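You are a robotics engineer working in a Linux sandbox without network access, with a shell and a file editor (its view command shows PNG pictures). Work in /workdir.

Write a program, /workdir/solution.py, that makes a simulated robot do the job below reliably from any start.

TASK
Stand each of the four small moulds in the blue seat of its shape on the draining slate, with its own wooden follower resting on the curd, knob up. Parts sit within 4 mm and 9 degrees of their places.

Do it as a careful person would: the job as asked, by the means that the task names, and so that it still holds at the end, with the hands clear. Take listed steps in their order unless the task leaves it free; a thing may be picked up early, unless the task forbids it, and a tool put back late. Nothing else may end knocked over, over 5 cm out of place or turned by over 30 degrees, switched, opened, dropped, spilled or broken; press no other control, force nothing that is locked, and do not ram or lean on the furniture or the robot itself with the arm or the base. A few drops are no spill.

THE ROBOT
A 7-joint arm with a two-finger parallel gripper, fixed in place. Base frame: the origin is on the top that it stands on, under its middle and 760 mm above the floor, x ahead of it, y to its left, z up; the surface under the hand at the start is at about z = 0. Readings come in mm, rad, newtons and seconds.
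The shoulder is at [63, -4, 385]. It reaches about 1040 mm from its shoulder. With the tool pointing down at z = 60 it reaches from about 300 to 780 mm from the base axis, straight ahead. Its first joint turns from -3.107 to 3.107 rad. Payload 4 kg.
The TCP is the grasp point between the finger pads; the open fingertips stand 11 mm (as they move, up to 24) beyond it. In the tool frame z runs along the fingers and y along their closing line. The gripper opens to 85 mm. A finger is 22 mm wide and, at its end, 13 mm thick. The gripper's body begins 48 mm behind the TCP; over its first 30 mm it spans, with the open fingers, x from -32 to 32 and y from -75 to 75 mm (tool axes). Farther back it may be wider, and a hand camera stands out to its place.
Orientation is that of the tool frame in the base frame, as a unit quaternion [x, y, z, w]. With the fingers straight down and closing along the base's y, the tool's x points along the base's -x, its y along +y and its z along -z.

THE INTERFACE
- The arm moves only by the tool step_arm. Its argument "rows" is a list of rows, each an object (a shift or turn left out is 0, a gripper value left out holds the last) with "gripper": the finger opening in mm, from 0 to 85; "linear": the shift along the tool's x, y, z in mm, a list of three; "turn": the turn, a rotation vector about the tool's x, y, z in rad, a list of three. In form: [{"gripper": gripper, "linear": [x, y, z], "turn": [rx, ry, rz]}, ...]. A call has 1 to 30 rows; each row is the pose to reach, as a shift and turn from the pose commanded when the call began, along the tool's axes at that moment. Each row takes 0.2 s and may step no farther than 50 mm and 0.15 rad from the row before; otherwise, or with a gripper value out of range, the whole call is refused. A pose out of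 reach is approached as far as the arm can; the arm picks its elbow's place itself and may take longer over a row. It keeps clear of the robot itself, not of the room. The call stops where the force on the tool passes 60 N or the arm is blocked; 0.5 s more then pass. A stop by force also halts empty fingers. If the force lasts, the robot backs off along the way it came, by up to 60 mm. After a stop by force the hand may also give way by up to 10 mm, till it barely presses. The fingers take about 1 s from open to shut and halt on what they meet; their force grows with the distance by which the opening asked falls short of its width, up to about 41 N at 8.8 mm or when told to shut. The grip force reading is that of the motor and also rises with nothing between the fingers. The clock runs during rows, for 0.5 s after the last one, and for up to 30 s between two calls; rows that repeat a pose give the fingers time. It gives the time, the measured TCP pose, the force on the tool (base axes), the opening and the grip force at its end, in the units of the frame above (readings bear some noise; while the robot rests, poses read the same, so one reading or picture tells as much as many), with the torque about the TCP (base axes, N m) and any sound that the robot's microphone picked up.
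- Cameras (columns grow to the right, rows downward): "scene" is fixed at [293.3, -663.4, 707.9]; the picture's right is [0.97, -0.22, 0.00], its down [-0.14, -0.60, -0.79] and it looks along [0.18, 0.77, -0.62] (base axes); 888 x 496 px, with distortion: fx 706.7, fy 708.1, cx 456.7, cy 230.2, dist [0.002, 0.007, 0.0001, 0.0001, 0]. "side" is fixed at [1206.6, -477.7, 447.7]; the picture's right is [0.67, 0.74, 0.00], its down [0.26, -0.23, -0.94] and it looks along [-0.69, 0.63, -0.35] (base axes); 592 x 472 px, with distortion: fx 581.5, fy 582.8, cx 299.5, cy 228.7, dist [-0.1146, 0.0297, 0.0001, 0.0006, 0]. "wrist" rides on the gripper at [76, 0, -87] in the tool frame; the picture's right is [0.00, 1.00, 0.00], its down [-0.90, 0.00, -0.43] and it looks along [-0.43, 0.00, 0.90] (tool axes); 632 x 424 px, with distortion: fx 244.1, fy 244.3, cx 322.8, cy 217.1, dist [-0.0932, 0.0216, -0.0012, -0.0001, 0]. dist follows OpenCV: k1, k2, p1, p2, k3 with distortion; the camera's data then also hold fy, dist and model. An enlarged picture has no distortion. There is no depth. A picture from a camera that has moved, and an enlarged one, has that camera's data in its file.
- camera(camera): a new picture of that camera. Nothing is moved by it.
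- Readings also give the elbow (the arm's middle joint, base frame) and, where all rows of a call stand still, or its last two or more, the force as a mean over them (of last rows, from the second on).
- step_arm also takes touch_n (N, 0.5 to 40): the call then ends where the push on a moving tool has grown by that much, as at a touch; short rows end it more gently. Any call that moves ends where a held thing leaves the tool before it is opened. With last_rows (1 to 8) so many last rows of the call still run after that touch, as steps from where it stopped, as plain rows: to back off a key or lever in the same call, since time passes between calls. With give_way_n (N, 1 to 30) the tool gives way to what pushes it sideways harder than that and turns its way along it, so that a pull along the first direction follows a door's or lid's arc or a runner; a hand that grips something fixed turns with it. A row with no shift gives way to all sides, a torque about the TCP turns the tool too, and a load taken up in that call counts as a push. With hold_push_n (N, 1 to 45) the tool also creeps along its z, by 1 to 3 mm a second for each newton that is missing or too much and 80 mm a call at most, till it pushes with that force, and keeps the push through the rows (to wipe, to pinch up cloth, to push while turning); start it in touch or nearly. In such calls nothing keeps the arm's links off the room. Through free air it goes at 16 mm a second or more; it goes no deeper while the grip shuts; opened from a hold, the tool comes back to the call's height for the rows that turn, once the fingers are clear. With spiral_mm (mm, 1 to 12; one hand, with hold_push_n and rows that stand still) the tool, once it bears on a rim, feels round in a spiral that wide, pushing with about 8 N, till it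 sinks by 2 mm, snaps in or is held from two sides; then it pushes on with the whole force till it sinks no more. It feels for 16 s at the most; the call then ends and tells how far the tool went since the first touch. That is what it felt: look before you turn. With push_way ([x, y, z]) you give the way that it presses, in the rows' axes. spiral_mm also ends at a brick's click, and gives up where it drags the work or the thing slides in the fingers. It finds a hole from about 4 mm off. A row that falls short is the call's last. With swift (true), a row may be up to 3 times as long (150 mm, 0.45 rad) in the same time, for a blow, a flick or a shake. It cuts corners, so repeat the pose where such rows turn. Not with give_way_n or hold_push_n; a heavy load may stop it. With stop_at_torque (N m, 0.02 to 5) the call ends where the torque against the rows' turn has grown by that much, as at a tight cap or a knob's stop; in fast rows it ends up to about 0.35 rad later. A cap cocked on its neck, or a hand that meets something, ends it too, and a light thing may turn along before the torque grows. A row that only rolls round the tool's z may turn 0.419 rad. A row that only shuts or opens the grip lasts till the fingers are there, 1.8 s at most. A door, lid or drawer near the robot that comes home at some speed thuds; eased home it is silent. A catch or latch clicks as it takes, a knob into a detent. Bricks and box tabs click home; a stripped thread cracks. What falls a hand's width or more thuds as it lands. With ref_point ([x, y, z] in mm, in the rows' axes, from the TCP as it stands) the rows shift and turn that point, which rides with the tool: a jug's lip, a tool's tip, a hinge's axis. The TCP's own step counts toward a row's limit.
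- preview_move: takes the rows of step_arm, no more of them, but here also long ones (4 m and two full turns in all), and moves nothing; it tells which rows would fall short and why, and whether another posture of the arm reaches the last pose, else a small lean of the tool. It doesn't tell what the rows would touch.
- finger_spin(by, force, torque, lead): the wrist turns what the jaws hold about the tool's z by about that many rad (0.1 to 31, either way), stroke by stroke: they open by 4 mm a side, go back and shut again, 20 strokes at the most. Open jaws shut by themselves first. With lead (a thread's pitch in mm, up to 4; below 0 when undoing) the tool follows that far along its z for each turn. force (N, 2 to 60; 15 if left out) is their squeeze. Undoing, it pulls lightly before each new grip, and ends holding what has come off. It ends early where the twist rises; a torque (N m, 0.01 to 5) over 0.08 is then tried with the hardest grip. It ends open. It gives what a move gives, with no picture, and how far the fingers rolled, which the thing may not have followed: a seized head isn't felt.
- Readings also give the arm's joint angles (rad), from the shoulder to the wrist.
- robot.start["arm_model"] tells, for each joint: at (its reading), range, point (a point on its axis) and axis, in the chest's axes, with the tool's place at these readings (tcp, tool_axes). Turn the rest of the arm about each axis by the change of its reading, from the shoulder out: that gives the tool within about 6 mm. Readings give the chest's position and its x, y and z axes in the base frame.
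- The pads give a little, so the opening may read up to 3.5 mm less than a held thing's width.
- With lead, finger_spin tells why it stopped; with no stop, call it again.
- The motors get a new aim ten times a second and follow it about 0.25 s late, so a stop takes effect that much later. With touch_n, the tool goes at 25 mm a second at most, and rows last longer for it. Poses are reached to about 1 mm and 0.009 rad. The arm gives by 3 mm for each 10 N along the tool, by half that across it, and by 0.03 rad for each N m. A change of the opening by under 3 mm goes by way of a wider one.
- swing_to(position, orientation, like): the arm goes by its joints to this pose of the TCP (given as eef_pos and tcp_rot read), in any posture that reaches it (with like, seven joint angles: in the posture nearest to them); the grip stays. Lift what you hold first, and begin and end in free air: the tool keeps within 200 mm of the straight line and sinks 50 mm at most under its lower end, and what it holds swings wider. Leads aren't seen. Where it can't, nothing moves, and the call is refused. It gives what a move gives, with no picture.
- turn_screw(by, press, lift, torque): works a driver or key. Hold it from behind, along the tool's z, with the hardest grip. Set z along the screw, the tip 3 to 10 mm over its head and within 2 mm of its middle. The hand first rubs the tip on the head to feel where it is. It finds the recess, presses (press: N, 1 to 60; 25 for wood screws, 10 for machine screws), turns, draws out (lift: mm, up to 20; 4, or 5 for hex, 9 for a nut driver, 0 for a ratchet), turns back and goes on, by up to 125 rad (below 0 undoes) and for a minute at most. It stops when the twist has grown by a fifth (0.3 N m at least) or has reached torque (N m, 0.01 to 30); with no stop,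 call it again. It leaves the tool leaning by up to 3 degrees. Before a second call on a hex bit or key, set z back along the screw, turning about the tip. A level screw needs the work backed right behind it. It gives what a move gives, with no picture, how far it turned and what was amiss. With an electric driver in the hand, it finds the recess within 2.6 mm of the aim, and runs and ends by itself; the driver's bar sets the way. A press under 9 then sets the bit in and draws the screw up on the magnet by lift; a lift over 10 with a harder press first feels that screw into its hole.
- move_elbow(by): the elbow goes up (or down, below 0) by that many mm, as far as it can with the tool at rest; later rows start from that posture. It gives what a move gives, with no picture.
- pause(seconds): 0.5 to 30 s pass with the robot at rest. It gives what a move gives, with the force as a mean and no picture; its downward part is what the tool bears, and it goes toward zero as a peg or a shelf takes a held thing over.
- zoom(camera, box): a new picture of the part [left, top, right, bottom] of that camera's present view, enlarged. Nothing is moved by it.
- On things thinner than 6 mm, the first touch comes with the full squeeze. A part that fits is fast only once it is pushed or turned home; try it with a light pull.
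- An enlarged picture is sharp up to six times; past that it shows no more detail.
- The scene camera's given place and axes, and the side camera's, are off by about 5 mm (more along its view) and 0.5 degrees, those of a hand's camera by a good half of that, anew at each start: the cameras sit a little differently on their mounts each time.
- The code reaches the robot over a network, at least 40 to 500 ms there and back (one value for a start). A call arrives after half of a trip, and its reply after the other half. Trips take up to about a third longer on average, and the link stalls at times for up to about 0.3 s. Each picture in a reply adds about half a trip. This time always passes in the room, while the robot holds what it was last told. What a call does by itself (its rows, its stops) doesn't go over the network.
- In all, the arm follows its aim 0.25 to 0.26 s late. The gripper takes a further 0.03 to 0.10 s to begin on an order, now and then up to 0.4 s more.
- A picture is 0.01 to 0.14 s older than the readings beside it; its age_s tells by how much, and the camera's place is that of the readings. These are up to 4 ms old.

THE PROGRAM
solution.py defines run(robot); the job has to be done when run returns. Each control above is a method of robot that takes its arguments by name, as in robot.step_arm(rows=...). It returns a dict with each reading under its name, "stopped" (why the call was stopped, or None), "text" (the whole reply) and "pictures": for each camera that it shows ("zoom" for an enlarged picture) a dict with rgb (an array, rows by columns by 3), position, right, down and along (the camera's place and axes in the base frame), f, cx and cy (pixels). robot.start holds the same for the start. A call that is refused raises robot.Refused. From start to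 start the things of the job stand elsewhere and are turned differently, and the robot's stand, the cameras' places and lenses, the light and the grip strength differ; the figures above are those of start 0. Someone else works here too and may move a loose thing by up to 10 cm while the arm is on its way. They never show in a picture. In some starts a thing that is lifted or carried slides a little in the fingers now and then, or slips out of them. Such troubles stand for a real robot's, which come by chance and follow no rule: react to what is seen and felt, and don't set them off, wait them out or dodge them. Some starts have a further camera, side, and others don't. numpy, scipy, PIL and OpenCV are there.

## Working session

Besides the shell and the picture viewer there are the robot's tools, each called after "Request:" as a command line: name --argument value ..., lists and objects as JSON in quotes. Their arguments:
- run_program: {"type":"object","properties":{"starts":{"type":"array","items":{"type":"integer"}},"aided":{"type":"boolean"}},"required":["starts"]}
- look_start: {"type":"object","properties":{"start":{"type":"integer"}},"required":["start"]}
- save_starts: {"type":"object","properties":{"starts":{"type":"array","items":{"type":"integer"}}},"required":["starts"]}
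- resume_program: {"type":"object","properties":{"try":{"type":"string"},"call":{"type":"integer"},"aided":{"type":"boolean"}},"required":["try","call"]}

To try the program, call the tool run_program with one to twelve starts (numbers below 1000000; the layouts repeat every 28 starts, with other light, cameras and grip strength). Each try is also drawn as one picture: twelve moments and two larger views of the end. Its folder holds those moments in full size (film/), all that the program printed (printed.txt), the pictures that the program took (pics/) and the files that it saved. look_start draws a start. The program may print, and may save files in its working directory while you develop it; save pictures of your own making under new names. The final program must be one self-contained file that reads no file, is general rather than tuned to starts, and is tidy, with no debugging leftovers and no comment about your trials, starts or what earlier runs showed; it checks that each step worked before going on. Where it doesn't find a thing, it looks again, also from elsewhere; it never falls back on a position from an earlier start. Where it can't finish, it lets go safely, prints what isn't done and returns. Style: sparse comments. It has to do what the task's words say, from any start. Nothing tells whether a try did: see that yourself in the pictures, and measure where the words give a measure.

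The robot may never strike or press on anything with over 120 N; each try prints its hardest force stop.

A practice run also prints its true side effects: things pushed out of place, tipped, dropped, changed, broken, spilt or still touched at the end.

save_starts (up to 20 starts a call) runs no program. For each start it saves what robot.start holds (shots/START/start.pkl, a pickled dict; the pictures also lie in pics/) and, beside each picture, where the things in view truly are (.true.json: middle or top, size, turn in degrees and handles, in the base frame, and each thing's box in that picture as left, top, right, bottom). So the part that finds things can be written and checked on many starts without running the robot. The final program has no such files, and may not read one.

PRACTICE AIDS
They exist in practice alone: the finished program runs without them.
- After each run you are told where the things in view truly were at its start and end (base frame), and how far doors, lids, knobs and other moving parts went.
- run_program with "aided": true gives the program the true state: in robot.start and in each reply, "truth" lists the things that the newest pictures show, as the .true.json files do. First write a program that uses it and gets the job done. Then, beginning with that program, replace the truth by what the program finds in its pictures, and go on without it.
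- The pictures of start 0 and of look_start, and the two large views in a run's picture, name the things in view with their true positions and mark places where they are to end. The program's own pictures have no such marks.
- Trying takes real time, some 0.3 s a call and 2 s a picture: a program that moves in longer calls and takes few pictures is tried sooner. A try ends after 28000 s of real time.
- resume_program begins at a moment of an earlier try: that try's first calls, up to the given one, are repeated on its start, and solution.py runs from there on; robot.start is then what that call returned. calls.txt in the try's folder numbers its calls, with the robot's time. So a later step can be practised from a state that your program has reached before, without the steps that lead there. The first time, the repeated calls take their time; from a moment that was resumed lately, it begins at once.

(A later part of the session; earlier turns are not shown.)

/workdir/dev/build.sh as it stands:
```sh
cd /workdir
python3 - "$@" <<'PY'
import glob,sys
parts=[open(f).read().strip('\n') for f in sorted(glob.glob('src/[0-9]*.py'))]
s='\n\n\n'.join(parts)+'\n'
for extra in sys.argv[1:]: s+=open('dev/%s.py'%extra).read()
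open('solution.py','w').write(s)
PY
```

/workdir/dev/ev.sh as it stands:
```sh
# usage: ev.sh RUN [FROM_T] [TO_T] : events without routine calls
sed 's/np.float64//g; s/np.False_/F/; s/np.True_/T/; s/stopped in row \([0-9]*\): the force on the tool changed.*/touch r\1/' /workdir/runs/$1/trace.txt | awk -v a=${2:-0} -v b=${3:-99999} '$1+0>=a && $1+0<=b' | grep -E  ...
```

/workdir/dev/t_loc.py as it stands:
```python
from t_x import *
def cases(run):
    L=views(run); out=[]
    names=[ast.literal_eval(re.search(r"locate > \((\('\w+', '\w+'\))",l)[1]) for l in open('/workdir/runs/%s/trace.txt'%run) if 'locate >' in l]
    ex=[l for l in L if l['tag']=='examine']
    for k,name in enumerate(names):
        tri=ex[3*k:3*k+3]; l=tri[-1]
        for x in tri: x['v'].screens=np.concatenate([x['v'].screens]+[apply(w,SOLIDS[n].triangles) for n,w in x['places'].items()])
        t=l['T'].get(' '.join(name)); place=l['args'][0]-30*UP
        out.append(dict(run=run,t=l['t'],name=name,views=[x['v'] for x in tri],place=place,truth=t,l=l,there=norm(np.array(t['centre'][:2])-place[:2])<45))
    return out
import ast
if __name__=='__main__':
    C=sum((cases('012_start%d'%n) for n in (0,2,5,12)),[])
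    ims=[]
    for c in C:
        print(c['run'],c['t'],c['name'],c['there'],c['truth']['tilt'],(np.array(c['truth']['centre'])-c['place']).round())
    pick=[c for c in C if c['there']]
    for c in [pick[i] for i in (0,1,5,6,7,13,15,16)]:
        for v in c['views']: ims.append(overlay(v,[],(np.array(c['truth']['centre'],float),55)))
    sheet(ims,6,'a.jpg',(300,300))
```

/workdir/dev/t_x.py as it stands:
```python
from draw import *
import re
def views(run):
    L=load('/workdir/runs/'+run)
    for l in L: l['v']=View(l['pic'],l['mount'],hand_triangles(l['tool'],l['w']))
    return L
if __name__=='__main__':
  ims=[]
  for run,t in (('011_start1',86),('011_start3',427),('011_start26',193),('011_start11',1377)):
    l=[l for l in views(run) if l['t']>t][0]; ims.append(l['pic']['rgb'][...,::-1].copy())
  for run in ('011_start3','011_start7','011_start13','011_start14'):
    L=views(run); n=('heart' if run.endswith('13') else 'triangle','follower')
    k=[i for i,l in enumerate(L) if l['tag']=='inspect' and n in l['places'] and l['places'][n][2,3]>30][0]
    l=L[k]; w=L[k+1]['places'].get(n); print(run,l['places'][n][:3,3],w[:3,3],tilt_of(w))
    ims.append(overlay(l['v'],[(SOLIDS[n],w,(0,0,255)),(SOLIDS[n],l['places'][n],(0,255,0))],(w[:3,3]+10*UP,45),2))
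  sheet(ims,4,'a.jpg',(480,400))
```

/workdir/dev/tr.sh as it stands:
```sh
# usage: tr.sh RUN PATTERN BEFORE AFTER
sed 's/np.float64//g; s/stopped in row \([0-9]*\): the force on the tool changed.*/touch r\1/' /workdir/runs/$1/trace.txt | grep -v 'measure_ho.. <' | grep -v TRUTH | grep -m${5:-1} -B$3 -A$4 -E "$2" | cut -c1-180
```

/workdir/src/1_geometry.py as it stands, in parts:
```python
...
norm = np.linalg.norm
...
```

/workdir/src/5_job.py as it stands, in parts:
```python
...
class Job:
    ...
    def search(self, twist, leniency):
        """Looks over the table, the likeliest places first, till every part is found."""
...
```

Request:
run_program --starts '[1,3,26,11,4,8,10,15,16,17,18,19]' --aided true

```text
start 1: the program ran to its end; ended at 300 s after 173 calls; force stops 0; side effects: none; picture: runs/013_start1/film.png
truly, at the start (base frame, mm): heart mould middle [485.0, 388.0, 24.0], turned 164.0 degrees; heart follower middle [461.0, 565.0, 20.0], turned 167.0 degrees; round mould middle [396.0, 445.0, 24.0], turned 130.0 degrees; round follower middle [594.0, 346.0, 20.0], turned -155.0 degrees; triangle mould middle [546.0, 469.0, 24.0], turned -50.0 degrees; triangle follower middle [340.0, 546.0, 20.0], turned -56.0 degrees; square mould middle [759.0, 197.0, 24.0], turned -140.0 degrees; square follower middle [361.0, 383.0, 20.0], turned -46.0 degrees; paper cup of salt middle [16.0, 436.0, 40.0], turned -125.0 degrees; wooden board middle [215.0, 220.0, 15.0], turned 151.0 degrees; dough scraper middle [5.0, 262.0, 9.0], turned 132.0 degrees; dough scraper middle [-36.0, 281.0, 6.0], turned -46.0 degrees; kitchen scale tare button middle [397.0, 177.0, 19.0], slid to -0.0 (shut 0.0, open 2.0); steel dish middle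 [-65.0, 593.0, 16.0], turned 135.0 degrees
truly, at the end (base frame, mm): heart mould middle [618.0, 104.0, 38.0], turned 134.0 degrees; heart follower middle [619.0, 104.0, 67.0], turned 135.0 degrees; round mould middle [561.0, 158.0, 38.0], turned 72.0 degrees; round follower middle [561.0, 158.0, 67.0], turned -163.0 degrees; triangle mould middle [509.0, 213.0, 38.0], turned -105.0 degrees; triangle follower middle [511.0, 213.0, 67.0], turned -106.0 degrees; square mould middle [449.0, 271.0, 38.0], turned 135.0 degrees; square follower middle [450.0, 271.0, 67.0], turned -45.0 degrees; measuring jug middle [544.0, -50.0, 73.0], turned -25.0 degrees; draining slate middle [532.0, 186.0, 12.0], turned 135.0 degrees; kitchen scale tare button middle [397.0, 177.0, 19.0], slid to -0.0 (shut 0.0, open 2.0); kitchen scale middle [375.0, 78.0, 9.0], turned 135.0 degrees; ricotta basket middle [435.0, -180.0, 36.0], turned 135.0 degrees; ladle middle [746.0, -202.0, 44.0], turned 137.0 degrees; dial thermometer middle [280.0, -204.0, 6.0], turned -125.0 degrees; wooden board middle [215.0, 220.0, 15.0], turned 151.0 degrees
truly, parts that move: kitchen scale tare button slides from 0 (shut) to 2 (open) mm: -0 at the start, -0 to -0 on the way, -0 at the end
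All moulds and followers are in place.

start 3: the program ran to its end; ended at 644 s after 281 calls; force stops 0; side effects: none; picture: runs/013_start3/film.png
truly, at the start (base frame, mm): heart mould middle [248.0, -353.0, 24.0], turned 12.0 degrees; heart follower middle [340.0, -244.0, 20.0], turned -138.0 degrees; round mould middle [114.0, -262.0, 24.0], turned 162.0 degrees; round follower middle [508.0, -416.0, 20.0], turned 156.0 degrees; triangle mould middle [422.0, -469.0, 24.0], turned 116.0 degrees; triangle follower middle [522.0, -587.0, 20.0], turned 12.0 degrees; square mould middle [393.0, -336.0, 24.0], turned 158.0 degrees; square follower middle [577.0, -488.0, 20.0], turned -43.0 degrees; kitchen scale tare button middle [220.0, -565.0, 19.0], slid to -0.0 (shut 0.0, open 2.0); wooden board middle [39.0, -522.0, 15.0], turned 151.0 degrees; kitchen scale middle [198.0, -665.0, 9.0], turned 135.0 degrees; draining slate middle [356.0, -556.0, 12.0], turned 135.0 degrees; dough scraper middle [-172.0, -480.0, 9.0], turned 132.0 degrees; measuring jug middle [368.0, -792.0, 73.0], turned -25.0 degrees
truly, at the end (base frame, mm): heart mould middle [442.0, -639.0, 38.0], turned 135.0 degrees; heart follower middle [441.0, -639.0, 67.0], turned 134.0 degrees; round mould middle [383.0, -585.0, 38.0], turned 171.0 degrees; round follower middle [384.0, -586.0, 67.0], turned 135.0 degrees; triangle mould middle [324.0, -532.0, 38.0], turned 135.0 degrees; triangle follower middle [325.0, -525.0, 67.0], turned 15.0 degrees; square mould middle [271.0, -473.0, 38.0], turned 135.0 degrees; square follower middle [271.0, -473.0, 67.0], turned -45.0 degrees; kitchen scale tare button middle [220.0, -565.0, 19.0], slid to -0.0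 (shut 0.0, open 2.0); draining slate middle [356.0, -557.0, 12.0], turned 135.0 degrees; kitchen scale middle [198.0, -665.0, 9.0], turned 135.0 degrees; measuring jug middle [368.0, -792.0, 73.0], turned -25.0 degrees; wooden board middle [39.0, -522.0, 15.0], turned 151.0 degrees; dial thermometer middle [103.0, -946.0, 6.0], turned -125.0 degrees; ricotta basket middle [258.0, -923.0, 36.0], turned 135.0 degrees
truly, parts that move: kitchen scale tare button slides from 0 (shut) to 2 (open) mm: -0 at the start, -0 to -0 on the way, -0 at the end
heart mould: it slipped out of the fingers
triangle follower: it slipped out of the fingers
square follower: it does not sit right
square follower: it has been moved
square follower: it has been moved
square follower: it has been moved
square follower: it is not where it was
square follower: the fingers did not get hold of it
square follower: the fingers did not get hold of it
square follower: it has been moved
Not done: square follower

start 26: the program ran to its end; ended at 343 s after 179 calls; force stops 0; side effects: none; picture: runs/013_start26/film.png
truly, at the start (base frame, mm): heart mould middle [477.0, -51.0, 24.0], turned 21.0 degrees; heart follower middle [379.0, 77.0, 20.0], turned 74.0 degrees; round mould middle [296.0, 93.0, 24.0], turned 115.0 degrees; round follower middle [666.0, 123.0, 20.0], turned 1.0 degrees; triangle mould middle [568.0, 0.0, 24.0], turned -174.0 degrees; triangle follower middle [348.0, -55.0, 20.0], turned 104.0 degrees; square mould middle [702.0, 44.0, 24.0], turned -44.0 degrees; square follower middle [514.0, 107.0, 20.0], turned -12.0 degrees
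truly, at the end (base frame, mm): heart mould middle [814.0, -89.0, 38.0], turned 180.0 degrees; heart follower middle [815.0, -89.0, 67.0], turned -180.0 degrees; round mould middle [733.0, -92.0, 38.0], turned -19.0 degrees; round follower middle [734.0, -93.0, 67.0], turned -18.0 degrees; triangle mould middle [655.0, -97.0, 38.0], turned 179.0 degrees; triangle follower middle [652.0, -91.0, 67.0], turned 59.0 degrees; square mould middle [577.0, -91.0, 38.0], turned -90.0 degrees; square follower middle [578.0, -91.0, 67.0], turned 0.0 degrees; kitchen scale tare button middle [605.0, -194.0, 19.0], slid to -0.0 (shut 0.0, open 2.0); draining slate middle [695.0, -92.0, 12.0], turned 180.0 degrees; kitchen scale middle [660.0, -280.0, 9.0], turned 180.0 degrees; measuring jug middle [870.0, -250.0, 73.0], turned 20.0 degrees; wooden board middle [447.0, -292.0, 15.0], turned -164.0 degrees; dial thermometer middle [792.0, -546.0, 6.0], turned -80.0 degrees; ricotta basket middle [885.0, -420.0, 36.0], turned 180.0 degrees
truly, parts that move: kitchen scale tare button slides from 0 (shut) to 2 (open) mm: -0 at the start, -0 to -0 on the way, -0 at the end
All moulds and followers are in place.

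start 11: the program ran to its end; ended at 503 s after 206 calls; force stops 0; side effects: none; picture: runs/013_start11/film.png
truly, at the start (base frame, mm): heart mould middle [415.0, 3.0, 24.0], turned 30.0 degrees; heart follower middle [305.0, 44.0, 20.0], turned 140.0 degrees; round mould middle [297.0, -67.0, 24.0], turned 137.0 degrees; round follower middle [396.0, -97.0, 20.0], turned 27.0 degrees; triangle mould middle [682.0, -30.0, 24.0], turned -62.0 degrees; triangle follower middle [519.0, 72.0, 20.0], turned 18.0 degrees; square mould middle [516.0, -18.0, 24.0], turned -4.0 degrees; square follower middle [416.0, 95.0, 20.0], turned -83.0 degrees; draining slate middle [645.0, -142.0, 12.0], turned 180.0 degrees; kitchen scale tare button middle [555.0, -244.0, 19.0], slid to -0.0 (shut 0.0, open 2.0); kitchen scale middle [610.0, -330.0, 9.0], turned 180.0 degrees; wooden board middle [396.0, -342.0, 15.0], turned -164.0 degrees; measuring jug middle [820.0, -300.0, 73.0], turned 20.0 degrees
truly, at the end (base frame, mm): heart mould middle [764.0, -139.0, 38.0], turned -180.0 degrees; heart follower middle [765.0, -139.0, 67.0], turned 180.0 degrees; round mould middle [685.0, -141.0, 38.0], turned 144.0 degrees; round follower middle [685.0, -141.0, 67.0], turned 28.0 degrees; triangle mould middle [609.0, -141.0, 38.0], turned -61.0 degrees; triangle follower middle [610.0, -141.0, 67.0], turned -61.0 degrees; square mould middle [527.0, -142.0, 38.0], turned 0.0 degrees; square follower middle [528.0, -142.0, 67.0], turned -90.0 degrees; kitchen scale tare button middle [555.0, -244.0, 19.0], slid to -0.0 (shut 0.0, open 2.0); draining slate middle [645.0, -142.0, 12.0], turned 180.0 degrees; kitchen scale middle [610.0, -330.0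, 9.0], turned 180.0 degrees; measuring jug middle [820.0, -300.0, 73.0], turned 20.0 degrees; wooden board middle [396.0, -342.0, 15.0], turned -164.0 degrees; dial thermometer middle [742.0, -596.0, 6.0], turned -80.0 degrees; ricotta basket middle [835.0, -470.0, 36.0], turned 180.0 degrees
truly, parts that move: kitchen scale tare button slides from 0 (shut) to 2 (open) mm: -0 at the start, -0 to -0 on the way, -0 at the end
heart follower: it slipped out of the fingers
heart follower: the fingers did not get hold of it
All moulds and followers are in place.

start 4: the program ran to its end; ended at 379 s after 194 calls; force stops 0; side effects: none; picture: runs/013_start4/film.png
truly, at the start (base frame, mm): heart mould middle [473.0, 455.0, 24.0], turned 77.0 degrees; heart follower middle [595.0, 396.0, 20.0], turned 39.0 degrees; round mould middle [325.0, 469.0, 24.0], turned 154.0 degrees; round follower middle [743.0, 161.0, 20.0], turned 150.0 degrees; triangle mould middle [660.0, 217.0, 24.0], turned 60.0 degrees; triangle follower middle [395.0, 583.0, 20.0], turned 114.0 degrees; square mould middle [561.0, 324.0, 24.0], turned 148.0 degrees; square follower middle [384.0, 373.0, 20.0], turned 148.0 degrees; kitchen scale tare button middle [397.0, 177.0, 19.0], slid to -0.0 (shut 0.0, open 2.0); wooden board middle [215.0, 220.0, 15.0], turned 151.0 degrees; kitchen scale middle [375.0, 78.0, 9.0], turned 135.0 degrees; draining slate middle [532.0, 186.0, 12.0], turned 135.0 degrees; measuring jug middle [544.0, -50.0, 73.0], turned -25.0 degrees
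truly, at the end (base frame, mm): heart mould middle [619.0, 104.0, 38.0], turned 135.0 degrees; heart follower middle [619.0, 104.0, 67.0], turned 133.0 degrees; round mould middle [561.0, 159.0, 38.0], turned 99.0 degrees; round follower middle [560.0, 158.0, 67.0], turned 172.0 degrees; triangle mould middle [501.0, 212.0, 38.0], turned 136.0 degrees; triangle follower middle [502.0, 212.0, 67.0], turned 138.0 degrees; square mould middle [448.0, 271.0, 38.0], turned 135.0 degrees; square follower middle [447.0, 270.0, 67.0], turned 136.0 degrees; measuring jug middle [544.0, -50.0, 73.0], turned -25.0 degrees; draining slate middle [532.0, 186.0, 12.0], turned 135.0 degrees; kitchen scale tare button middle [397.0, 177.0, 19.0], slid to -0.0 (shut 0.0, open 2.0); kitchen scale middle [375.0, 78.0, 9.0], turned 135.0 degrees; ricotta basket middle [435.0, -180.0, 36.0], turned 135.0 degrees; ladle middle [746.0, -202.0, 44.0], turned 137.0 degrees; dial thermometer middle [280.0, -204.0, 6.0], turned -125.0 degrees; wooden board middle [215.0, 220.0, 15.0], turned 151.0 degrees
truly, parts that move: kitchen scale tare button slides from 0 (shut) to 2 (open) mm: -0 at the start, -0 to -0 on the way, -0 at the end
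triangle mould: it slipped out of the fingers
heart mould: it slipped out of the fingers
All moulds and followers are in place.

start 8: the program ran to its end; ended at 336 s after 170 calls; force stops 0; side effects: none; picture: runs/013_start8/film.png
truly, at the start (base frame, mm): heart mould middle [386.0, 385.0, 24.0], turned -68.0 degrees; heart follower middle [313.0, 501.0, 20.0], turned 46.0 degrees; round mould middle [617.0, 294.0, 24.0], turned 27.0 degrees; round follower middle [758.0, 249.0, 20.0], turned -57.0 degrees; triangle mould middle [713.0, 173.0, 24.0], turned -177.0 degrees; triangle follower middle [580.0, 390.0, 20.0], turned -101.0 degrees; square mould middle [531.0, 333.0, 24.0], turned 141.0 degrees; square follower middle [477.0, 416.0, 20.0], turned -75.0 degrees; kitchen scale tare button middle [397.0, 177.0, 19.0], slid to -0.0 (shut 0.0, open 2.0); draining slate middle [532.0, 186.0, 12.0], turned 135.0 degrees; wooden board middle [215.0, 220.0, 15.0], turned 151.0 degrees; kitchen scale middle [375.0, 78.0, 9.0], turned 135.0 degrees
truly, at the end (base frame, mm): heart mould middle [618.0, 104.0, 38.0], turned 135.0 degrees; heart follower middle [618.0, 105.0, 67.0], turned 136.0 degrees; round mould middle [559.0, 159.0, 38.0], turned 8.0 degrees; round follower middle [558.0, 159.0, 67.0], turned -64.0 degrees; triangle mould middle [509.0, 214.0, 38.0], turned -105.0 degrees; triangle follower middle [510.0, 215.0, 67.0], turned -105.0 degrees; square mould middle [448.0, 270.0, 38.0], turned 135.0 degrees; square follower middle [449.0, 269.0, 67.0], turned -45.0 degrees; measuring jug middle [544.0, -50.0, 73.0], turned -25.0 degrees; draining slate middle [532.0, 186.0, 12.0], turned 135.0 degrees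; kitchen scale tare button middle [397.0, 177.0, 19.0], slid to -0.0 (shut 0.0, open 2.0); kitchen scale middle [375.0, 78.0, 9.0], turned 135.0 degrees; ricotta basket middle [435.0, -180.0, 36.0], turned 135.0 degrees; ladle middle [746.0, -202.0, 44.0], turned 137.0 degrees; dial thermometer middle [280.0, -204.0, 6.0], turned -125.0 degrees; wooden board middle [215.0, 220.0, 15.0], turned 151.0 degrees
truly, parts that move: kitchen scale tare button slides from 0 (shut) to 2 (open) mm: -0 at the start, -0 to -0 on the way, -0 at the end
round mould: it is not where it was
All moulds and followers are in place.

start 10: the program ran to its end; ended at 299 s after 159 calls; force stops 0; side effects: none; picture: runs/013_start10/film.png
truly, at the start (base frame, mm): heart mould middle [369.0, 415.0, 24.0], turned 171.0 degrees; heart follower middle [469.0, 392.0, 20.0], turned -33.0 degrees; round mould middle [268.0, 485.0, 24.0], turned 61.0 degrees; round follower middle [624.0, 262.0, 20.0], turned -130.0 degrees; triangle mould middle [737.0, 182.0, 24.0], turned 166.0 degrees; triangle follower middle [654.0, 344.0, 20.0], turned -163.0 degrees; square mould middle [538.0, 507.0, 24.0], turned -49.0 degrees; square follower middle [532.0, 315.0, 20.0], turned 164.0 degrees; paper cup of salt middle [16.0, 436.0, 40.0], turned -125.0 degrees; steel dish middle [-65.0, 593.0, 16.0], turned 135.0 degrees; dough scraper middle [-36.0, 281.0, 6.0], turned -46.0 degrees; dough scraper middle [5.0, 262.0, 9.0], turned 132.0 degrees; wooden board middle [215.0, 220.0, 15.0], turned 151.0 degrees; skimmer middle [-165.0, 677.0, 20.0], turned 139.0 degrees
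truly, at the end (base frame, mm): heart mould middle [619.0, 104.0, 38.0], turned 135.0 degrees; heart follower middle [619.0, 103.0, 67.0], turned 136.0 degrees; round mould middle [560.0, 158.0, 38.0], turned -9.0 degrees; round follower middle [561.0, 157.0, 67.0], turned -134.0 degrees; triangle mould middle [502.0, 211.0, 38.0], turned 135.0 degrees; triangle follower middle [502.0, 211.0, 67.0], turned 135.0 degrees; square mould middle [448.0, 270.0, 38.0], turned -135.0 degrees; square follower middle [449.0, 271.0, 67.0], turned 136.0 degrees; measuring jug middle [544.0, -50.0, 73.0], turned -25.0 degrees; draining slate middle [532.0, 186.0, 12.0], turned 135.0 degrees; kitchen scale tare button middle [397.0, 177.0, 19.0], slid to -0.0 (shut 0.0, open 2.0); kitchen scale middle [375.0, 78.0, 9.0], turned 135.0 degrees; ricotta basket middle [435.0, -180.0, 36.0], turned 135.0 degrees; ladle middle [746.0, -202.0, 44.0], turned 137.0 degrees; dial thermometer middle [280.0, -204.0, 6.0], turned -125.0 degrees; wooden board middle [215.0, 220.0, 15.0], turned 151.0 degrees
truly, parts that move: kitchen scale tare button slides from 0 (shut) to 2 (open) mm: -0 at the start, -0 to -0 on the way, -0 at the end
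All moulds and followers are in place.

start 15: the program ran to its end; ended at 285 s after 173 calls; force stops 0; side effects: none; picture: runs/013_start15/film.png
truly, at the start (base frame, mm): heart mould middle [369.0, 413.0, 24.0], turned 23.0 degrees; heart follower middle [431.0, 560.0, 20.0], turned -131.0 degrees; round mould middle [481.0, 449.0, 24.0], turned 138.0 degrees; round follower middle [571.0, 388.0, 20.0], turned 119.0 degrees; triangle mould middle [729.0, 86.0, 24.0], turned -126.0 degrees; triangle follower middle [338.0, 497.0, 20.0], turned 45.0 degrees; square mould middle [616.0, 314.0, 24.0], turned 88.0 degrees; square follower middle [502.0, 352.0, 20.0], turned 20.0 degrees; kitchen scale tare button middle [397.0, 177.0, 19.0], slid to -0.0 (shut 0.0, open 2.0); draining slate middle [532.0, 186.0, 12.0], turned 135.0 degrees; wooden board middle [215.0, 220.0, 15.0], turned 151.0 degrees; kitchen scale middle [375.0, 78.0, 9.0], turned 135.0 degrees
truly, at the end (base frame, mm): heart mould middle [617.0, 105.0, 38.0], turned 135.0 degrees; heart follower middle [618.0, 105.0, 67.0], turned 135.0 degrees; round mould middle [561.0, 158.0, 38.0], turned 96.0 degrees; round follower middle [561.0, 159.0, 67.0], turned 100.0 degrees; triangle mould middle [508.0, 214.0, 38.0], turned -105.0 degrees; triangle follower middle [504.0, 219.0, 67.0], turned 15.0 degrees; square mould middle [448.0, 270.0, 38.0], turned 135.0 degrees; square follower middle [447.0, 270.0, 67.0], turned 45.0 degrees; measuring jug middle [544.0, -49.0, 73.0], turned -25.0 degrees; draining slate middle [532.0, 186.0, 12.0], turned 135.0 degrees; kitchen scale tare button middle [397.0, 177.0, 19.0], slid to -0.0 (shut 0.0, open 2.0); kitchen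 scale middle [375.0, 78.0, 9.0], turned 135.0 degrees; ricotta basket middle [435.0, -180.0, 36.0], turned 135.0 degrees; ladle middle [746.0, -202.0, 44.0], turned 137.0 degrees; dial thermometer middle [280.0, -204.0, 6.0], turned -125.0 degrees; wooden board middle [215.0, 220.0, 15.0], turned 151.0 degrees
truly, parts that move: kitchen scale tare button slides from 0 (shut) to 2 (open) mm: -0 at the start, -0 to -0 on the way, -0 at the end
triangle mould: it slipped out of the fingers
All moulds and followers are in place.

start 16: the program ran to its end; ended at 465 s after 201 calls; force stops 0; side effects: none; picture: runs/013_start16/film.png
truly, at the start (base frame, mm): heart mould middle [467.0, -66.0, 24.0], turned 89.0 degrees; heart follower middle [636.0, 52.0, 20.0], turned -100.0 degrees; round mould middle [453.0, 21.0, 24.0], turned 176.0 degrees; round follower middle [831.0, 99.0, 20.0], turned -19.0 degrees; triangle mould middle [738.0, 36.0, 24.0], turned 158.0 degrees; triangle follower middle [881.0, 2.0, 20.0], turned -20.0 degrees; square mould middle [343.0, 39.0, 24.0], turned -86.0 degrees; square follower middle [534.0, 26.0, 20.0], turned -149.0 degrees; kitchen scale tare button middle [655.0, -194.0, 19.0], slid to -0.0 (shut 0.0, open 2.0); draining slate middle [745.0, -92.0, 12.0], turned -180.0 degrees
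truly, at the end (base frame, mm): heart mould middle [864.0, -89.0, 38.0], turned -180.0 degrees; heart follower middle [865.0, -89.0, 67.0], turned -179.0 degrees; round mould middle [785.0, -92.0, 38.0], turned 108.0 degrees; round follower middle [784.0, -92.0, 67.0], turned -35.0 degrees; triangle mould middle [706.0, -96.0, 38.0], turned 180.0 degrees; triangle follower middle [710.0, -89.0, 67.0], turned -60.0 degrees; square mould middle [627.0, -93.0, 38.0], turned -90.0 degrees; square follower middle [627.0, -93.0, 67.0], turned 179.0 degrees; kitchen scale tare button middle [655.0, -194.0, 19.0], slid to -0.0 (shut 0.0, open 2.0); draining slate middle [745.0, -92.0, 12.0], turned -180.0 degrees; kitchen scale middle [710.0, -280.0, 9.0], turned 180.0 degrees; measuring jug middle [920.0, -250.0, 73.0], turned 20.0 degrees; wooden board middle [497.0, -292.0, 15.0], turned -164.0 degrees; dial thermometer middle [842.0, -546.0, 6.0], turned -80.0 degrees; ricotta basket middle [935.0, -420.0, 36.0], turned 180.0 degrees
truly, parts that move: kitchen scale tare button slides from 0 (shut) to 2 (open) mm: -0 at the start, -0 to -0 on the way, -0 at the end
round mould: it is not where it was
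heart mould: it slipped out of the fingers
All moulds and followers are in place.

start 17: the program ran to its end; ended at 437 s after 209 calls; force stops 0; side effects: none; picture: runs/013_start17/film.png
truly, at the start (base frame, mm): heart mould middle [559.0, 355.0, 24.0], turned 3.0 degrees; heart follower middle [333.0, 536.0, 20.0], turned 96.0 degrees; round mould middle [435.0, 472.0, 24.0], turned 117.0 degrees; round follower middle [493.0, 403.0, 20.0], turned -138.0 degrees; triangle mould middle [639.0, 296.0, 24.0], turned -114.0 degrees; triangle follower middle [609.0, 434.0, 20.0], turned 153.0 degrees; square mould middle [363.0, 417.0, 24.0], turned -113.0 degrees; square follower middle [553.0, 481.0, 20.0], turned -17.0 degrees; measuring jug middle [544.0, -50.0, 73.0], turned -25.0 degrees; draining slate middle [532.0, 186.0, 12.0], turned 135.0 degrees; kitchen scale tare button middle [397.0, 177.0, 19.0], slid to -0.0 (shut 0.0, open 2.0); kitchen scale middle [375.0, 78.0, 9.0], turned 135.0 degrees; ladle middle [746.0, -202.0, 44.0], turned 137.0 degrees; ricotta basket middle [435.0, -180.0, 36.0], turned 135.0 degrees; dial thermometer middle [280.0, -204.0, 6.0], turned -125.0 degrees; wooden board middle [215.0, 220.0, 15.0], turned 151.0 degrees
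truly, at the end (base frame, mm): heart mould middle [619.0, 105.0, 38.0], turned 135.0 degrees; heart follower middle [619.0, 105.0, 67.0], turned 135.0 degrees; round mould middle [561.0, 159.0, 38.0], turned 81.0 degrees; round follower middle [561.0, 160.0, 67.0], turned -152.0 degrees; triangle mould middle [509.0, 214.0, 38.0], turned -105.0 degrees; triangle follower middle [502.0, 213.0, 67.0], turned 135.0 degrees; square mould middle [449.0, 271.0, 38.0], turned -135.0 degrees; square follower middle [450.0, 270.0, 67.0], turned -44.0 degrees; measuring jug middle [544.0, -50.0, 73.0], turned -25.0 degrees; draining slate middle [532.0, 186.0, 12.0], turned 135.0 degrees; kitchen scale tare button middle [397.0, 177.0, 19.0], slid to -0.0 (shut 0.0, open 2.0); kitchen scale middle [375.0, 78.0, 9.0], turned 135.0 degrees; ricotta basket middle [435.0, -180.0, 36.0], turned 135.0 degrees; ladle middle [746.0, -202.0, 44.0], turned 137.0 degrees; dial thermometer middle [280.0, -204.0, 6.0], turned -125.0 degrees; wooden board middle [215.0, 220.0, 15.0], turned 151.0 degrees
truly, parts that move: kitchen scale tare button slides from 0 (shut) to 2 (open) mm: -0 at the start, -0 to -0 on the way, -0 at the end
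triangle mould: it slipped out of the fingers
triangle mould: it slipped out of the fingers
heart follower: it slipped out of the fingers
All moulds and followers are in place.

start 18: the program ran to its end; ended at 1127 s after 451 calls; force stops 0; side effects: none; picture: runs/013_start18/film.png
truly, at the start (base frame, mm): heart mould middle [464.0, 407.0, 24.0], turned 176.0 degrees; heart follower middle [344.0, 600.0, 20.0], turned 131.0 degrees; round mould middle [354.0, 417.0, 24.0], turned -45.0 degrees; round follower middle [762.0, 267.0, 20.0], turned -5.0 degrees; triangle mould middle [633.0, 273.0, 24.0], turned 29.0 degrees; triangle follower middle [578.0, 417.0, 20.0], turned -56.0 degrees; square mould middle [544.0, 329.0, 24.0], turned -69.0 degrees; square follower middle [314.0, 518.0, 20.0], turned 56.0 degrees; measuring jug middle [544.0, -50.0, 73.0], turned -25.0 degrees; draining slate middle [532.0, 186.0, 12.0], turned 135.0 degrees; kitchen scale tare button middle [397.0, 177.0, 19.0], slid to -0.0 (shut 0.0, open 2.0); kitchen scale middle [375.0, 78.0, 9.0], turned 135.0 degrees; ladle middle [746.0, -202.0, 44.0], turned 137.0 degrees; ricotta basket middle [435.0, -180.0, 36.0], turned 135.0 degrees; dial thermometer middle [280.0, -204.0, 6.0], turned -125.0 degrees
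truly, at the end (base frame, mm): heart mould middle [619.0, 105.0, 38.0], turned 135.0 degrees; heart follower middle [619.0, 105.0, 67.0], turned 135.0 degrees; round mould middle [560.0, 159.0, 38.0], turned -100.0 degrees; round follower middle [560.0, 159.0, 67.0], turned 171.0 degrees; triangle mould middle [502.0, 210.0, 38.0], turned 135.0 degrees; triangle follower middle [509.0, 212.0, 67.0], turned -106.0 degrees; square mould middle [449.0, 270.0, 38.0], turned -45.0 degrees; square follower middle [450.0, 270.0, 67.0], turned 45.0 degrees; measuring jug middle [544.0, -50.0, 73.0], turned -25.0 degrees; draining slate middle [532.0, 186.0, 12.0], turned 135.0 degrees; kitchen scale tare button middle [397.0, 177.0, 19.0], slid to -0.0 (shut 0.0, open 2.0); kitchen scale middle [375.0, 78.0, 9.0], turned 135.0 degrees; ricotta basket middle [435.0, -180.0, 36.0], turned 135.0 degrees; ladle middle [746.0, -202.0, 44.0], turned 137.0 degrees; dial thermometer middle [280.0, -204.0, 6.0], turned -125.0 degrees; wooden board middle [215.0, 220.0, 15.0], turned 151.0 degrees
truly, parts that move: kitchen scale tare button slides from 0 (shut) to 2 (open) mm: -0 at the start, -0 to -0 on the way, -0 at the end
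round follower: it does not sit right
round follower: it has been moved
round follower: it is not where it was
round follower: the fingers did not get hold of it
round follower: the fingers did not get hold of it
round follower: the fingers did not get hold of it
round follower: there is no room for the fingers
round follower: the fingers did not get hold of it
Not done: round follower

start 19: the program ran to its end; ended at 292 s after 164 calls; force stops 0; side effects: none; picture: runs/013_start19/film.png
truly, at the start (base frame, mm): heart mould middle [539.0, 457.0, 24.0], turned -124.0 degrees; heart follower middle [485.0, 523.0, 20.0], turned 57.0 degrees; round mould middle [440.0, 389.0, 24.0], turned 37.0 degrees; round follower middle [729.0, 310.0, 20.0], turned 117.0 degrees; triangle mould middle [647.0, 411.0, 24.0], turned -114.0 degrees; triangle follower middle [330.0, 511.0, 20.0], turned -97.0 degrees; square mould middle [688.0, 225.0, 24.0], turned -151.0 degrees; square follower middle [598.0, 331.0, 20.0], turned -29.0 degrees; kitchen scale tare button middle [397.0, 177.0, 19.0], slid to -0.0 (shut 0.0, open 2.0); draining slate middle [532.0, 186.0, 12.0], turned 135.0 degrees; kitchen scale middle [375.0, 78.0, 9.0], turned 135.0 degrees; measuring jug middle [544.0, -50.0, 73.0], turned -25.0 degrees; wooden board middle [215.0, 220.0, 15.0], turned 151.0 degrees; dial thermometer middle [280.0, -204.0, 6.0], turned -125.0 degrees; ricotta basket middle [435.0, -180.0, 36.0], turned 135.0 degrees
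truly, at the end (base frame, mm): heart mould middle [617.0, 104.0, 38.0], turned 135.0 degrees; heart follower middle [618.0, 104.0, 67.0], turned 135.0 degrees; round mould middle [561.0, 159.0, 38.0], turned 9.0 degrees; round follower middle [561.0, 158.0, 67.0], turned 120.0 degrees; triangle mould middle [502.0, 212.0, 38.0], turned 135.0 degrees; triangle follower middle [510.0, 215.0, 67.0], turned -105.0 degrees; square mould middle [449.0, 270.0, 38.0], turned -136.0 degrees; square follower middle [450.0, 271.0, 67.0], turned -48.0 degrees; measuring jug middle [544.0, -50.0, 73.0], turned -25.0 degrees; draining slate middle [532.0, 186.0, 12.0], turned 135.0 degrees; kitchen scale tare button middle [397.0, 177.0, 19.0], slid to -0.0 (shut 0.0, open 2.0); kitchen scale middle [375.0, 78.0, 9.0], turned 135.0 degrees; ricotta basket middle [435.0, -180.0, 36.0], turned 135.0 degrees; ladle middle [746.0, -202.0, 44.0], turned 137.0 degrees; dial thermometer middle [280.0, -204.0, 6.0], turned -125.0 degrees; wooden board middle [215.0, 220.0, 15.0], turned 151.0 degrees
truly, parts that move: kitchen scale tare button slides from 0 (shut) to 2 (open) mm: -0 at the start, -0 to -0 on the way, -0 at the end
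All moulds and followers are in place.
```

```bash
cd /workdir
grep -h 'record > inspect.*follower' runs/013_*/trace.txt | sed 's/np.float64//g' | awk '{print $1,$5,$8,$9,$11,$12,$13,$15,$17,$20}' | awk '$4<0.5 || $10!="DONE" || ($9+0)>3' | column -t | head -40; echo; for n in 3 18; do sh dev/tr.sh 013_start$n 'sit right' 9 0 | cut -c1-150; done; sh dev/ev.sh 013_start18 | grep locate | head -4;  sh dev/ev.sh 013_start3 | grep locate
```

```text
 233.7    #127 step_arm 2 {'touch_n': 8} [566.7, 155.9, 93.1] F [-0.9, -0.7, 0.0] w 17.7 42.7 j [0.6, 1.3, 0.9, 1.1, -0.9, 1.6, -3.1] touch r2
 233.7 lower > 1.3
 233.7 record > release round-follower [559.8, 157.7, 47.7]  err [-0.2, 0.7, 0.4] yaw -0.7 tilt 0.1/0 age 0 
 234.7    #128 step_arm 1  [566.0, 156.6, 93.5] F [-0.3, -1.0, -0.4] w 27.6 0.1 j [0.6, 1.3, 0.9, 1.1, -0.9, 1.6, -3.1]  
 236.1    #129 step_arm 3  [579.6, 152.7, 124.6] F [-1.1, -0.4, 0.9] w 27.6 0.1 j [0.6, 1.3, 1.0, 1.0, -1.0, 1.7, -3.1]  
 237.5    #130 step_arm 3  [602.4, 148.9, 180.5] F [-0.1, 0.0, 0.0] w 84.8 0.1 j [0.6, 1.4, 1.4, 0.9, -1.3, 2.0, -3.1]  
 237.5 view > 42 #131 move
 237.5 record > inspect round-follower [560.7, 156.7, 46.5] 0.61 err [0.3, -0.6, -0.9] yaw -1.7 tilt 1.7/0 age 0 
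 237.5 forget > (('round', 'follower'), True)
 237.5 move ! Setback('it does not sit right')
 257.1 locate > (('round', 'follower'), [572.0, 149.0, 15.0], '0.65', 'err [1.5, 2.5, -24.4] yaw 4.6 tilt 170.7/0 age 0', 'cpu 61')
 257.1 locate > (('round', 'follower'), [572.0, 149.0, 50.0], '0.59', 'err [0.5, -1.9, 7.2] yaw 9.0 tilt 9.2/0 age 0', 'cpu 71')
 316.6 locate > (('round', 'mould'), [441.0, 293.0, 15.0], '0.63', 'err [15.7, -152.4, 15.4] yaw -2.9 tilt 88.6/0 age 0', 'cpu 91')
 316.6 locate > (('round', 'mould'), [441.0, 293.0, 50.0], '0.41', 'err [10.9, -148.2, 34.7] yaw -5.3 tilt 93.5/0 age 0', 'cpu 101')
 172.2 locate > (('heart', 'mould'), [409.0, -620.0, 15.0], '0.86', 'err [-0.8, 0.6, -0.1] yaw 0.7 tilt 0.1/0 age 0', 'cpu 89')
 329.1 locate > (('triangle', 'follower'), [535.0, -598.0, 15.0], '0.75', 'err [-1.7, 1.0, 0.2] yaw 0.5 tilt 0.5/0 age 0', 'cpu 131')
 423.4 locate > (('square', 'follower'), [266.0, -459.0, 15.0], '0.67', 'err [-4.9, 1.8, -23.4] yaw 30.2 tilt 167.8/0 age 0', 'cpu 156')
 423.4 locate > (('square', 'follower'), [266.0, -459.0, 50.0], '0.59', 'err [-1.7, -0.4, -14.9] yaw 13.2 tilt 170.2/0 age 0', 'cpu 175')
 481.4 locate > (('square', 'follower'), [267.0, -458.0, 15.0], '0.67', 'err [-5.0, 2.8, -22.3] yaw 14.0 tilt 166.5/0 age 0', 'cpu 199')
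 481.4 locate > (('square', 'follower'), [267.0, -458.0, 50.0], '0.59', 'err [-0.3, -2.3, -18.2] yaw -26.6 tilt 167.6/0 age 0', 'cpu 219')
 534.8 locate > (('square', 'follower'), [266.0, -458.0, 15.0], '0.65', 'err [-5.6, 2.8, -21.6] yaw 3.3 tilt 165.9/0 age 0', 'cpu 238')
 534.8 locate > (('square', 'follower'), [266.0, -458.0, 50.0], '0.57', 'err [0.3, -0.8, 7.7] yaw -0.6 tilt 12.3/0 age 0', 'cpu 257')
 589.2 locate > (('square', 'follower'), [265.0, -460.0, 15.0], '0.67', 'err [-4.7, 2.6, -22.4] yaw 22.0 tilt 167.0/0 age 0', 'cpu 278')
 589.2 locate > (('square', 'follower'), [265.0, -460.0, 50.0], '0.59', 'err [-0.2, -2.4, -17.1] yaw 21.5 tilt 164.6/0 age 0', 'cpu 297')bash: column: command not found
```

```bash
cd /workdir; cat > dev/slips.py <<'EOF'
import re,glob,sys,ast,numpy as np
tot={}
for f in sorted(sum((glob.glob('/workdir/runs/%s_*/trace.txt'%p) for p in sys.argv[1:]),[])):
    L=[l.replace('np.float64','') for l in open(f)]; out=[]; t0=None
    for i,line in enumerate(L):
        m=re.search(r"move < \(\('(\w+)', '(\w+)'\).*\], ([\d.]+), 'tilt",line)
        if m: name=m[1][0]+m[2][0]; w=m[3]; t0=None
        m=re.search(r"^ *([\d.]+) +#\d+ step_arm (\d+) .*?\[(.*?)\] F .* w ([\d.]+) ([\d.-]+) j \[.*?\] ?(.*)",line)
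        if m:
            t,ff=float(m[1]),float(m[5])
            if ff>8 and t0 is None: t0=t; p0=m[3]; f0=ff
            elif ff<8 and t0 is not None:
                tot.setdefault(name,[0,0,0]); tot[name][0]+=t-t0; tot[name][1]+=1
                if any('slipped' in x for x in L[i:i+6]):
                    tot[name][2]+=1
                    loc=next((x for x in L[i:] if 'record > examine' in x),'')
                    out.append('  %s w%s F%.0f after %.1f rows %s %s | from %s at %s | %s'%(name,w,f0,t-t0,m[2],m[6][:17],p0,m[3],re.sub(r'err.*tilt','',loc.split('examine')[-1].strip())))
                t0=None
        m=re.search(r"measure_hold > (.*)",line)
        if m:
            d,r,s,e=ast.literal_eval(m[1])
            if np.linalg.norm(d)>3 or np.linalg.norm(r)>4 or float(s)<0.35: out.append('  slide %s %s %s %s %s'%(name,d,r,s,e[:-6]))
    if out: print(f.split('/')[-2]); print('\n'.join(out))
print({k:(round(v[0]),v[1],v[2]) for k,v in tot.items()})
EOF
python3 dev/slips.py 013 | cut -c1-200
```

```text
013_start1
  slide hm [-1.8, -0.1, 4.0] [-0.1, 1.0, 0.2] 0.61 err [-1.6, 1.0, 0.1] yaw -0.3 tilt 0.8/1
  slide rm [-2.7, -1.3, 3.7] [0.0, 1.0, -0.8] 0.63 err [-1.2, 0.5, -0.7] yaw -8.4 tilt 0.8/0
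  slide hf [4.8, -1.1, -3.9] [0.5, 14.9, -2.1] 0.49 err [3.8, 2.6, 5.5] yaw 2.2 tilt 15.3/1
  slide hf [-8.9, 1.2, 4.8] [-0.2, -21.9, 1.7] 0.49 err [-2.7, 0.6, -1.3] yaw 3.2 tilt 21.4/24
013_start11
  slide sm [-0.2, 1.0, 4.2] [0.1, 0.3, -0.1] 0.69 err [-0.5, -0.9, -0.2] yaw 0.5 tilt 0.3/0
  slide tf [0.2, -0.9, 3.2] [0.1, -1.5, -2.7] 0.62 err [-0.7, -0.2, 0.5] yaw -0.3 tilt 0.8/1
  hf w18.0 F23 after 2.6 rows 25 stopped in row 3: | from 300.4, 46.1, 47.2 at 300.4, 45.7, 88.4 | heart-follower [302.7, 42.1, 0.3] 0.68  0.0/0 age 0
  slide hf [2.9, 1.0, -0.3] [0.0, 9.1, 1.5] 0.58 err [0.8, -2.8, 1.6] yaw -1.8 tilt 9.3/0
  slide hf [-5.2, 0.5, -2.6] [0.1, -9.0, 0.7] 0.47 err [-1.6, 0.3, 1.8] yaw -2.2 tilt 8.9/16
013_start15
  tm w49.6 F28 after 3.3 rows 18 stopped in row 13 | from 724.8, 84.6, 42.1 at 625.8, 223.9, 97.4 | triangle-mould [680.8, 145.6, 1.3] 0.79  0.0/0 age 0
013_start16
  hm w53.3 F27 after 2.9 rows 21 stopped in row 8: | from 460.6, -71.3, 39.5 at 513.0, -48.4, 94.9 | heart-mould [459.9, -73.4, -0.3] 0.81  0.0/0 age 0
  slide sf [0.9, 1.5, 6.4] [0.1, -0.1, 3.4] 0.60 err [-0.4, -0.8, 1.0] yaw 0.7 tilt 0.7/1
013_start17
  tm w49.6 F25 after 3.2 rows 13 stopped in row 12 | from 633.6, 301.4, 39.2 at 517.2, 229.4, 96.7 | triangle-mould [608.7, 269.6, 0.5] 0.77  0.0/0 age 0
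  tm w49.6 F24 after 2.5 rows 12 stopped in row 8: | from 613.2, 267.1, 39.5 at 572.4, 258.2, 95.0 | triangle-mould [617.0, 264.4, 0.5] 0.73  0.0/0 age 0
  slide tf [-2.3, -0.1, 3.0] [0.0, 3.4, 0.3] 0.52 err [-0.7, 5.4, -3.1] yaw 0.4 tilt 3.2/0
  hf w18.0 F25 after 5.1 rows 26 stopped in row 21 | from 329.0, 534.6, 44.7 at 614.9, 219.3, 118.8 | heart-follower [535.1, 317.6, 0.5] 0.75  0.0/0 age 0
013_start19
  slide tm [-0.1, 1.0, 8.2] [0.0, 1.3, 0.1] 0.75 err [7.6, 0.4, 0.5] yaw 0.2 tilt 1.4/1
013_start26
  slide rf [3.9, -1.8, -0.9] [-0.1, 10.9, 0.2] 0.47 err [4.3, 1.5, 2.1] yaw 1.7 tilt 9.9/1
013_start3
  slide hm [0.4, 1.1, 0.9] [-0.7, 7.7, 0.4] 0.66 err [-1.5, 0.1, 0.3] yaw 0.3 tilt 7.7/8
  hm w56.3 F22 after 10.0 rows 6   | from 250.4, -351.3, 40.8 at 404.3, -600.4, 82.0 | heart-mould [402.5, -603.2, 22.9] 0.78  0.0/0 age 0
  tf w18.0 F22 after 2.6 rows 17 stopped in row 9: | from 518.3, -585.0, 46.8 at 479.9, -540.1, 110.4 | triangle-follower [531.4, -596.4, 0.2] 0.76  0.0/0 age 0
013_start4
  tm w49.6 F43 after 3.3 rows 18 stopped in row 13 | from 665.2, 209.0, 40.1 at 582.1, 258.7, 97.3 | triangle-mould [621.8, 232.4, 1.9] 0.76  0.0/0 age 0
  hm w53.3 F43 after 3.9 rows 22 stopped in row 15 | from 470.9, 460.6, 40.5 at 583.0, 254.6, 98.3 | heart-mould [494.9, 316.8, 7.4] 0.65  18.9/19 age 0
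013_start8
  slide hm [-2.9, -0.4, 2.0] [0.1, 0.5, -0.3] 0.63 err [-1.1, 1.6, -0.5] yaw -0.7 tilt 0.3/0
  slide rf [3.6, -0.7, -1.5] [-0.2, 6.6, -0.5] 0.53 err [3.1, 1.8, 3.4] yaw 3.2 tilt 6.4/0
{'hm': (201, 17, 3), 'tm': (130, 16, 4), 'rm': (152, 14, 0), 'sm': (115, 12, 0), 'sf': (114, 14, 0), 'rf': (122, 16, 0), 'tf': (129, 13, 1), 'hf': (170, 14, 2)}
```

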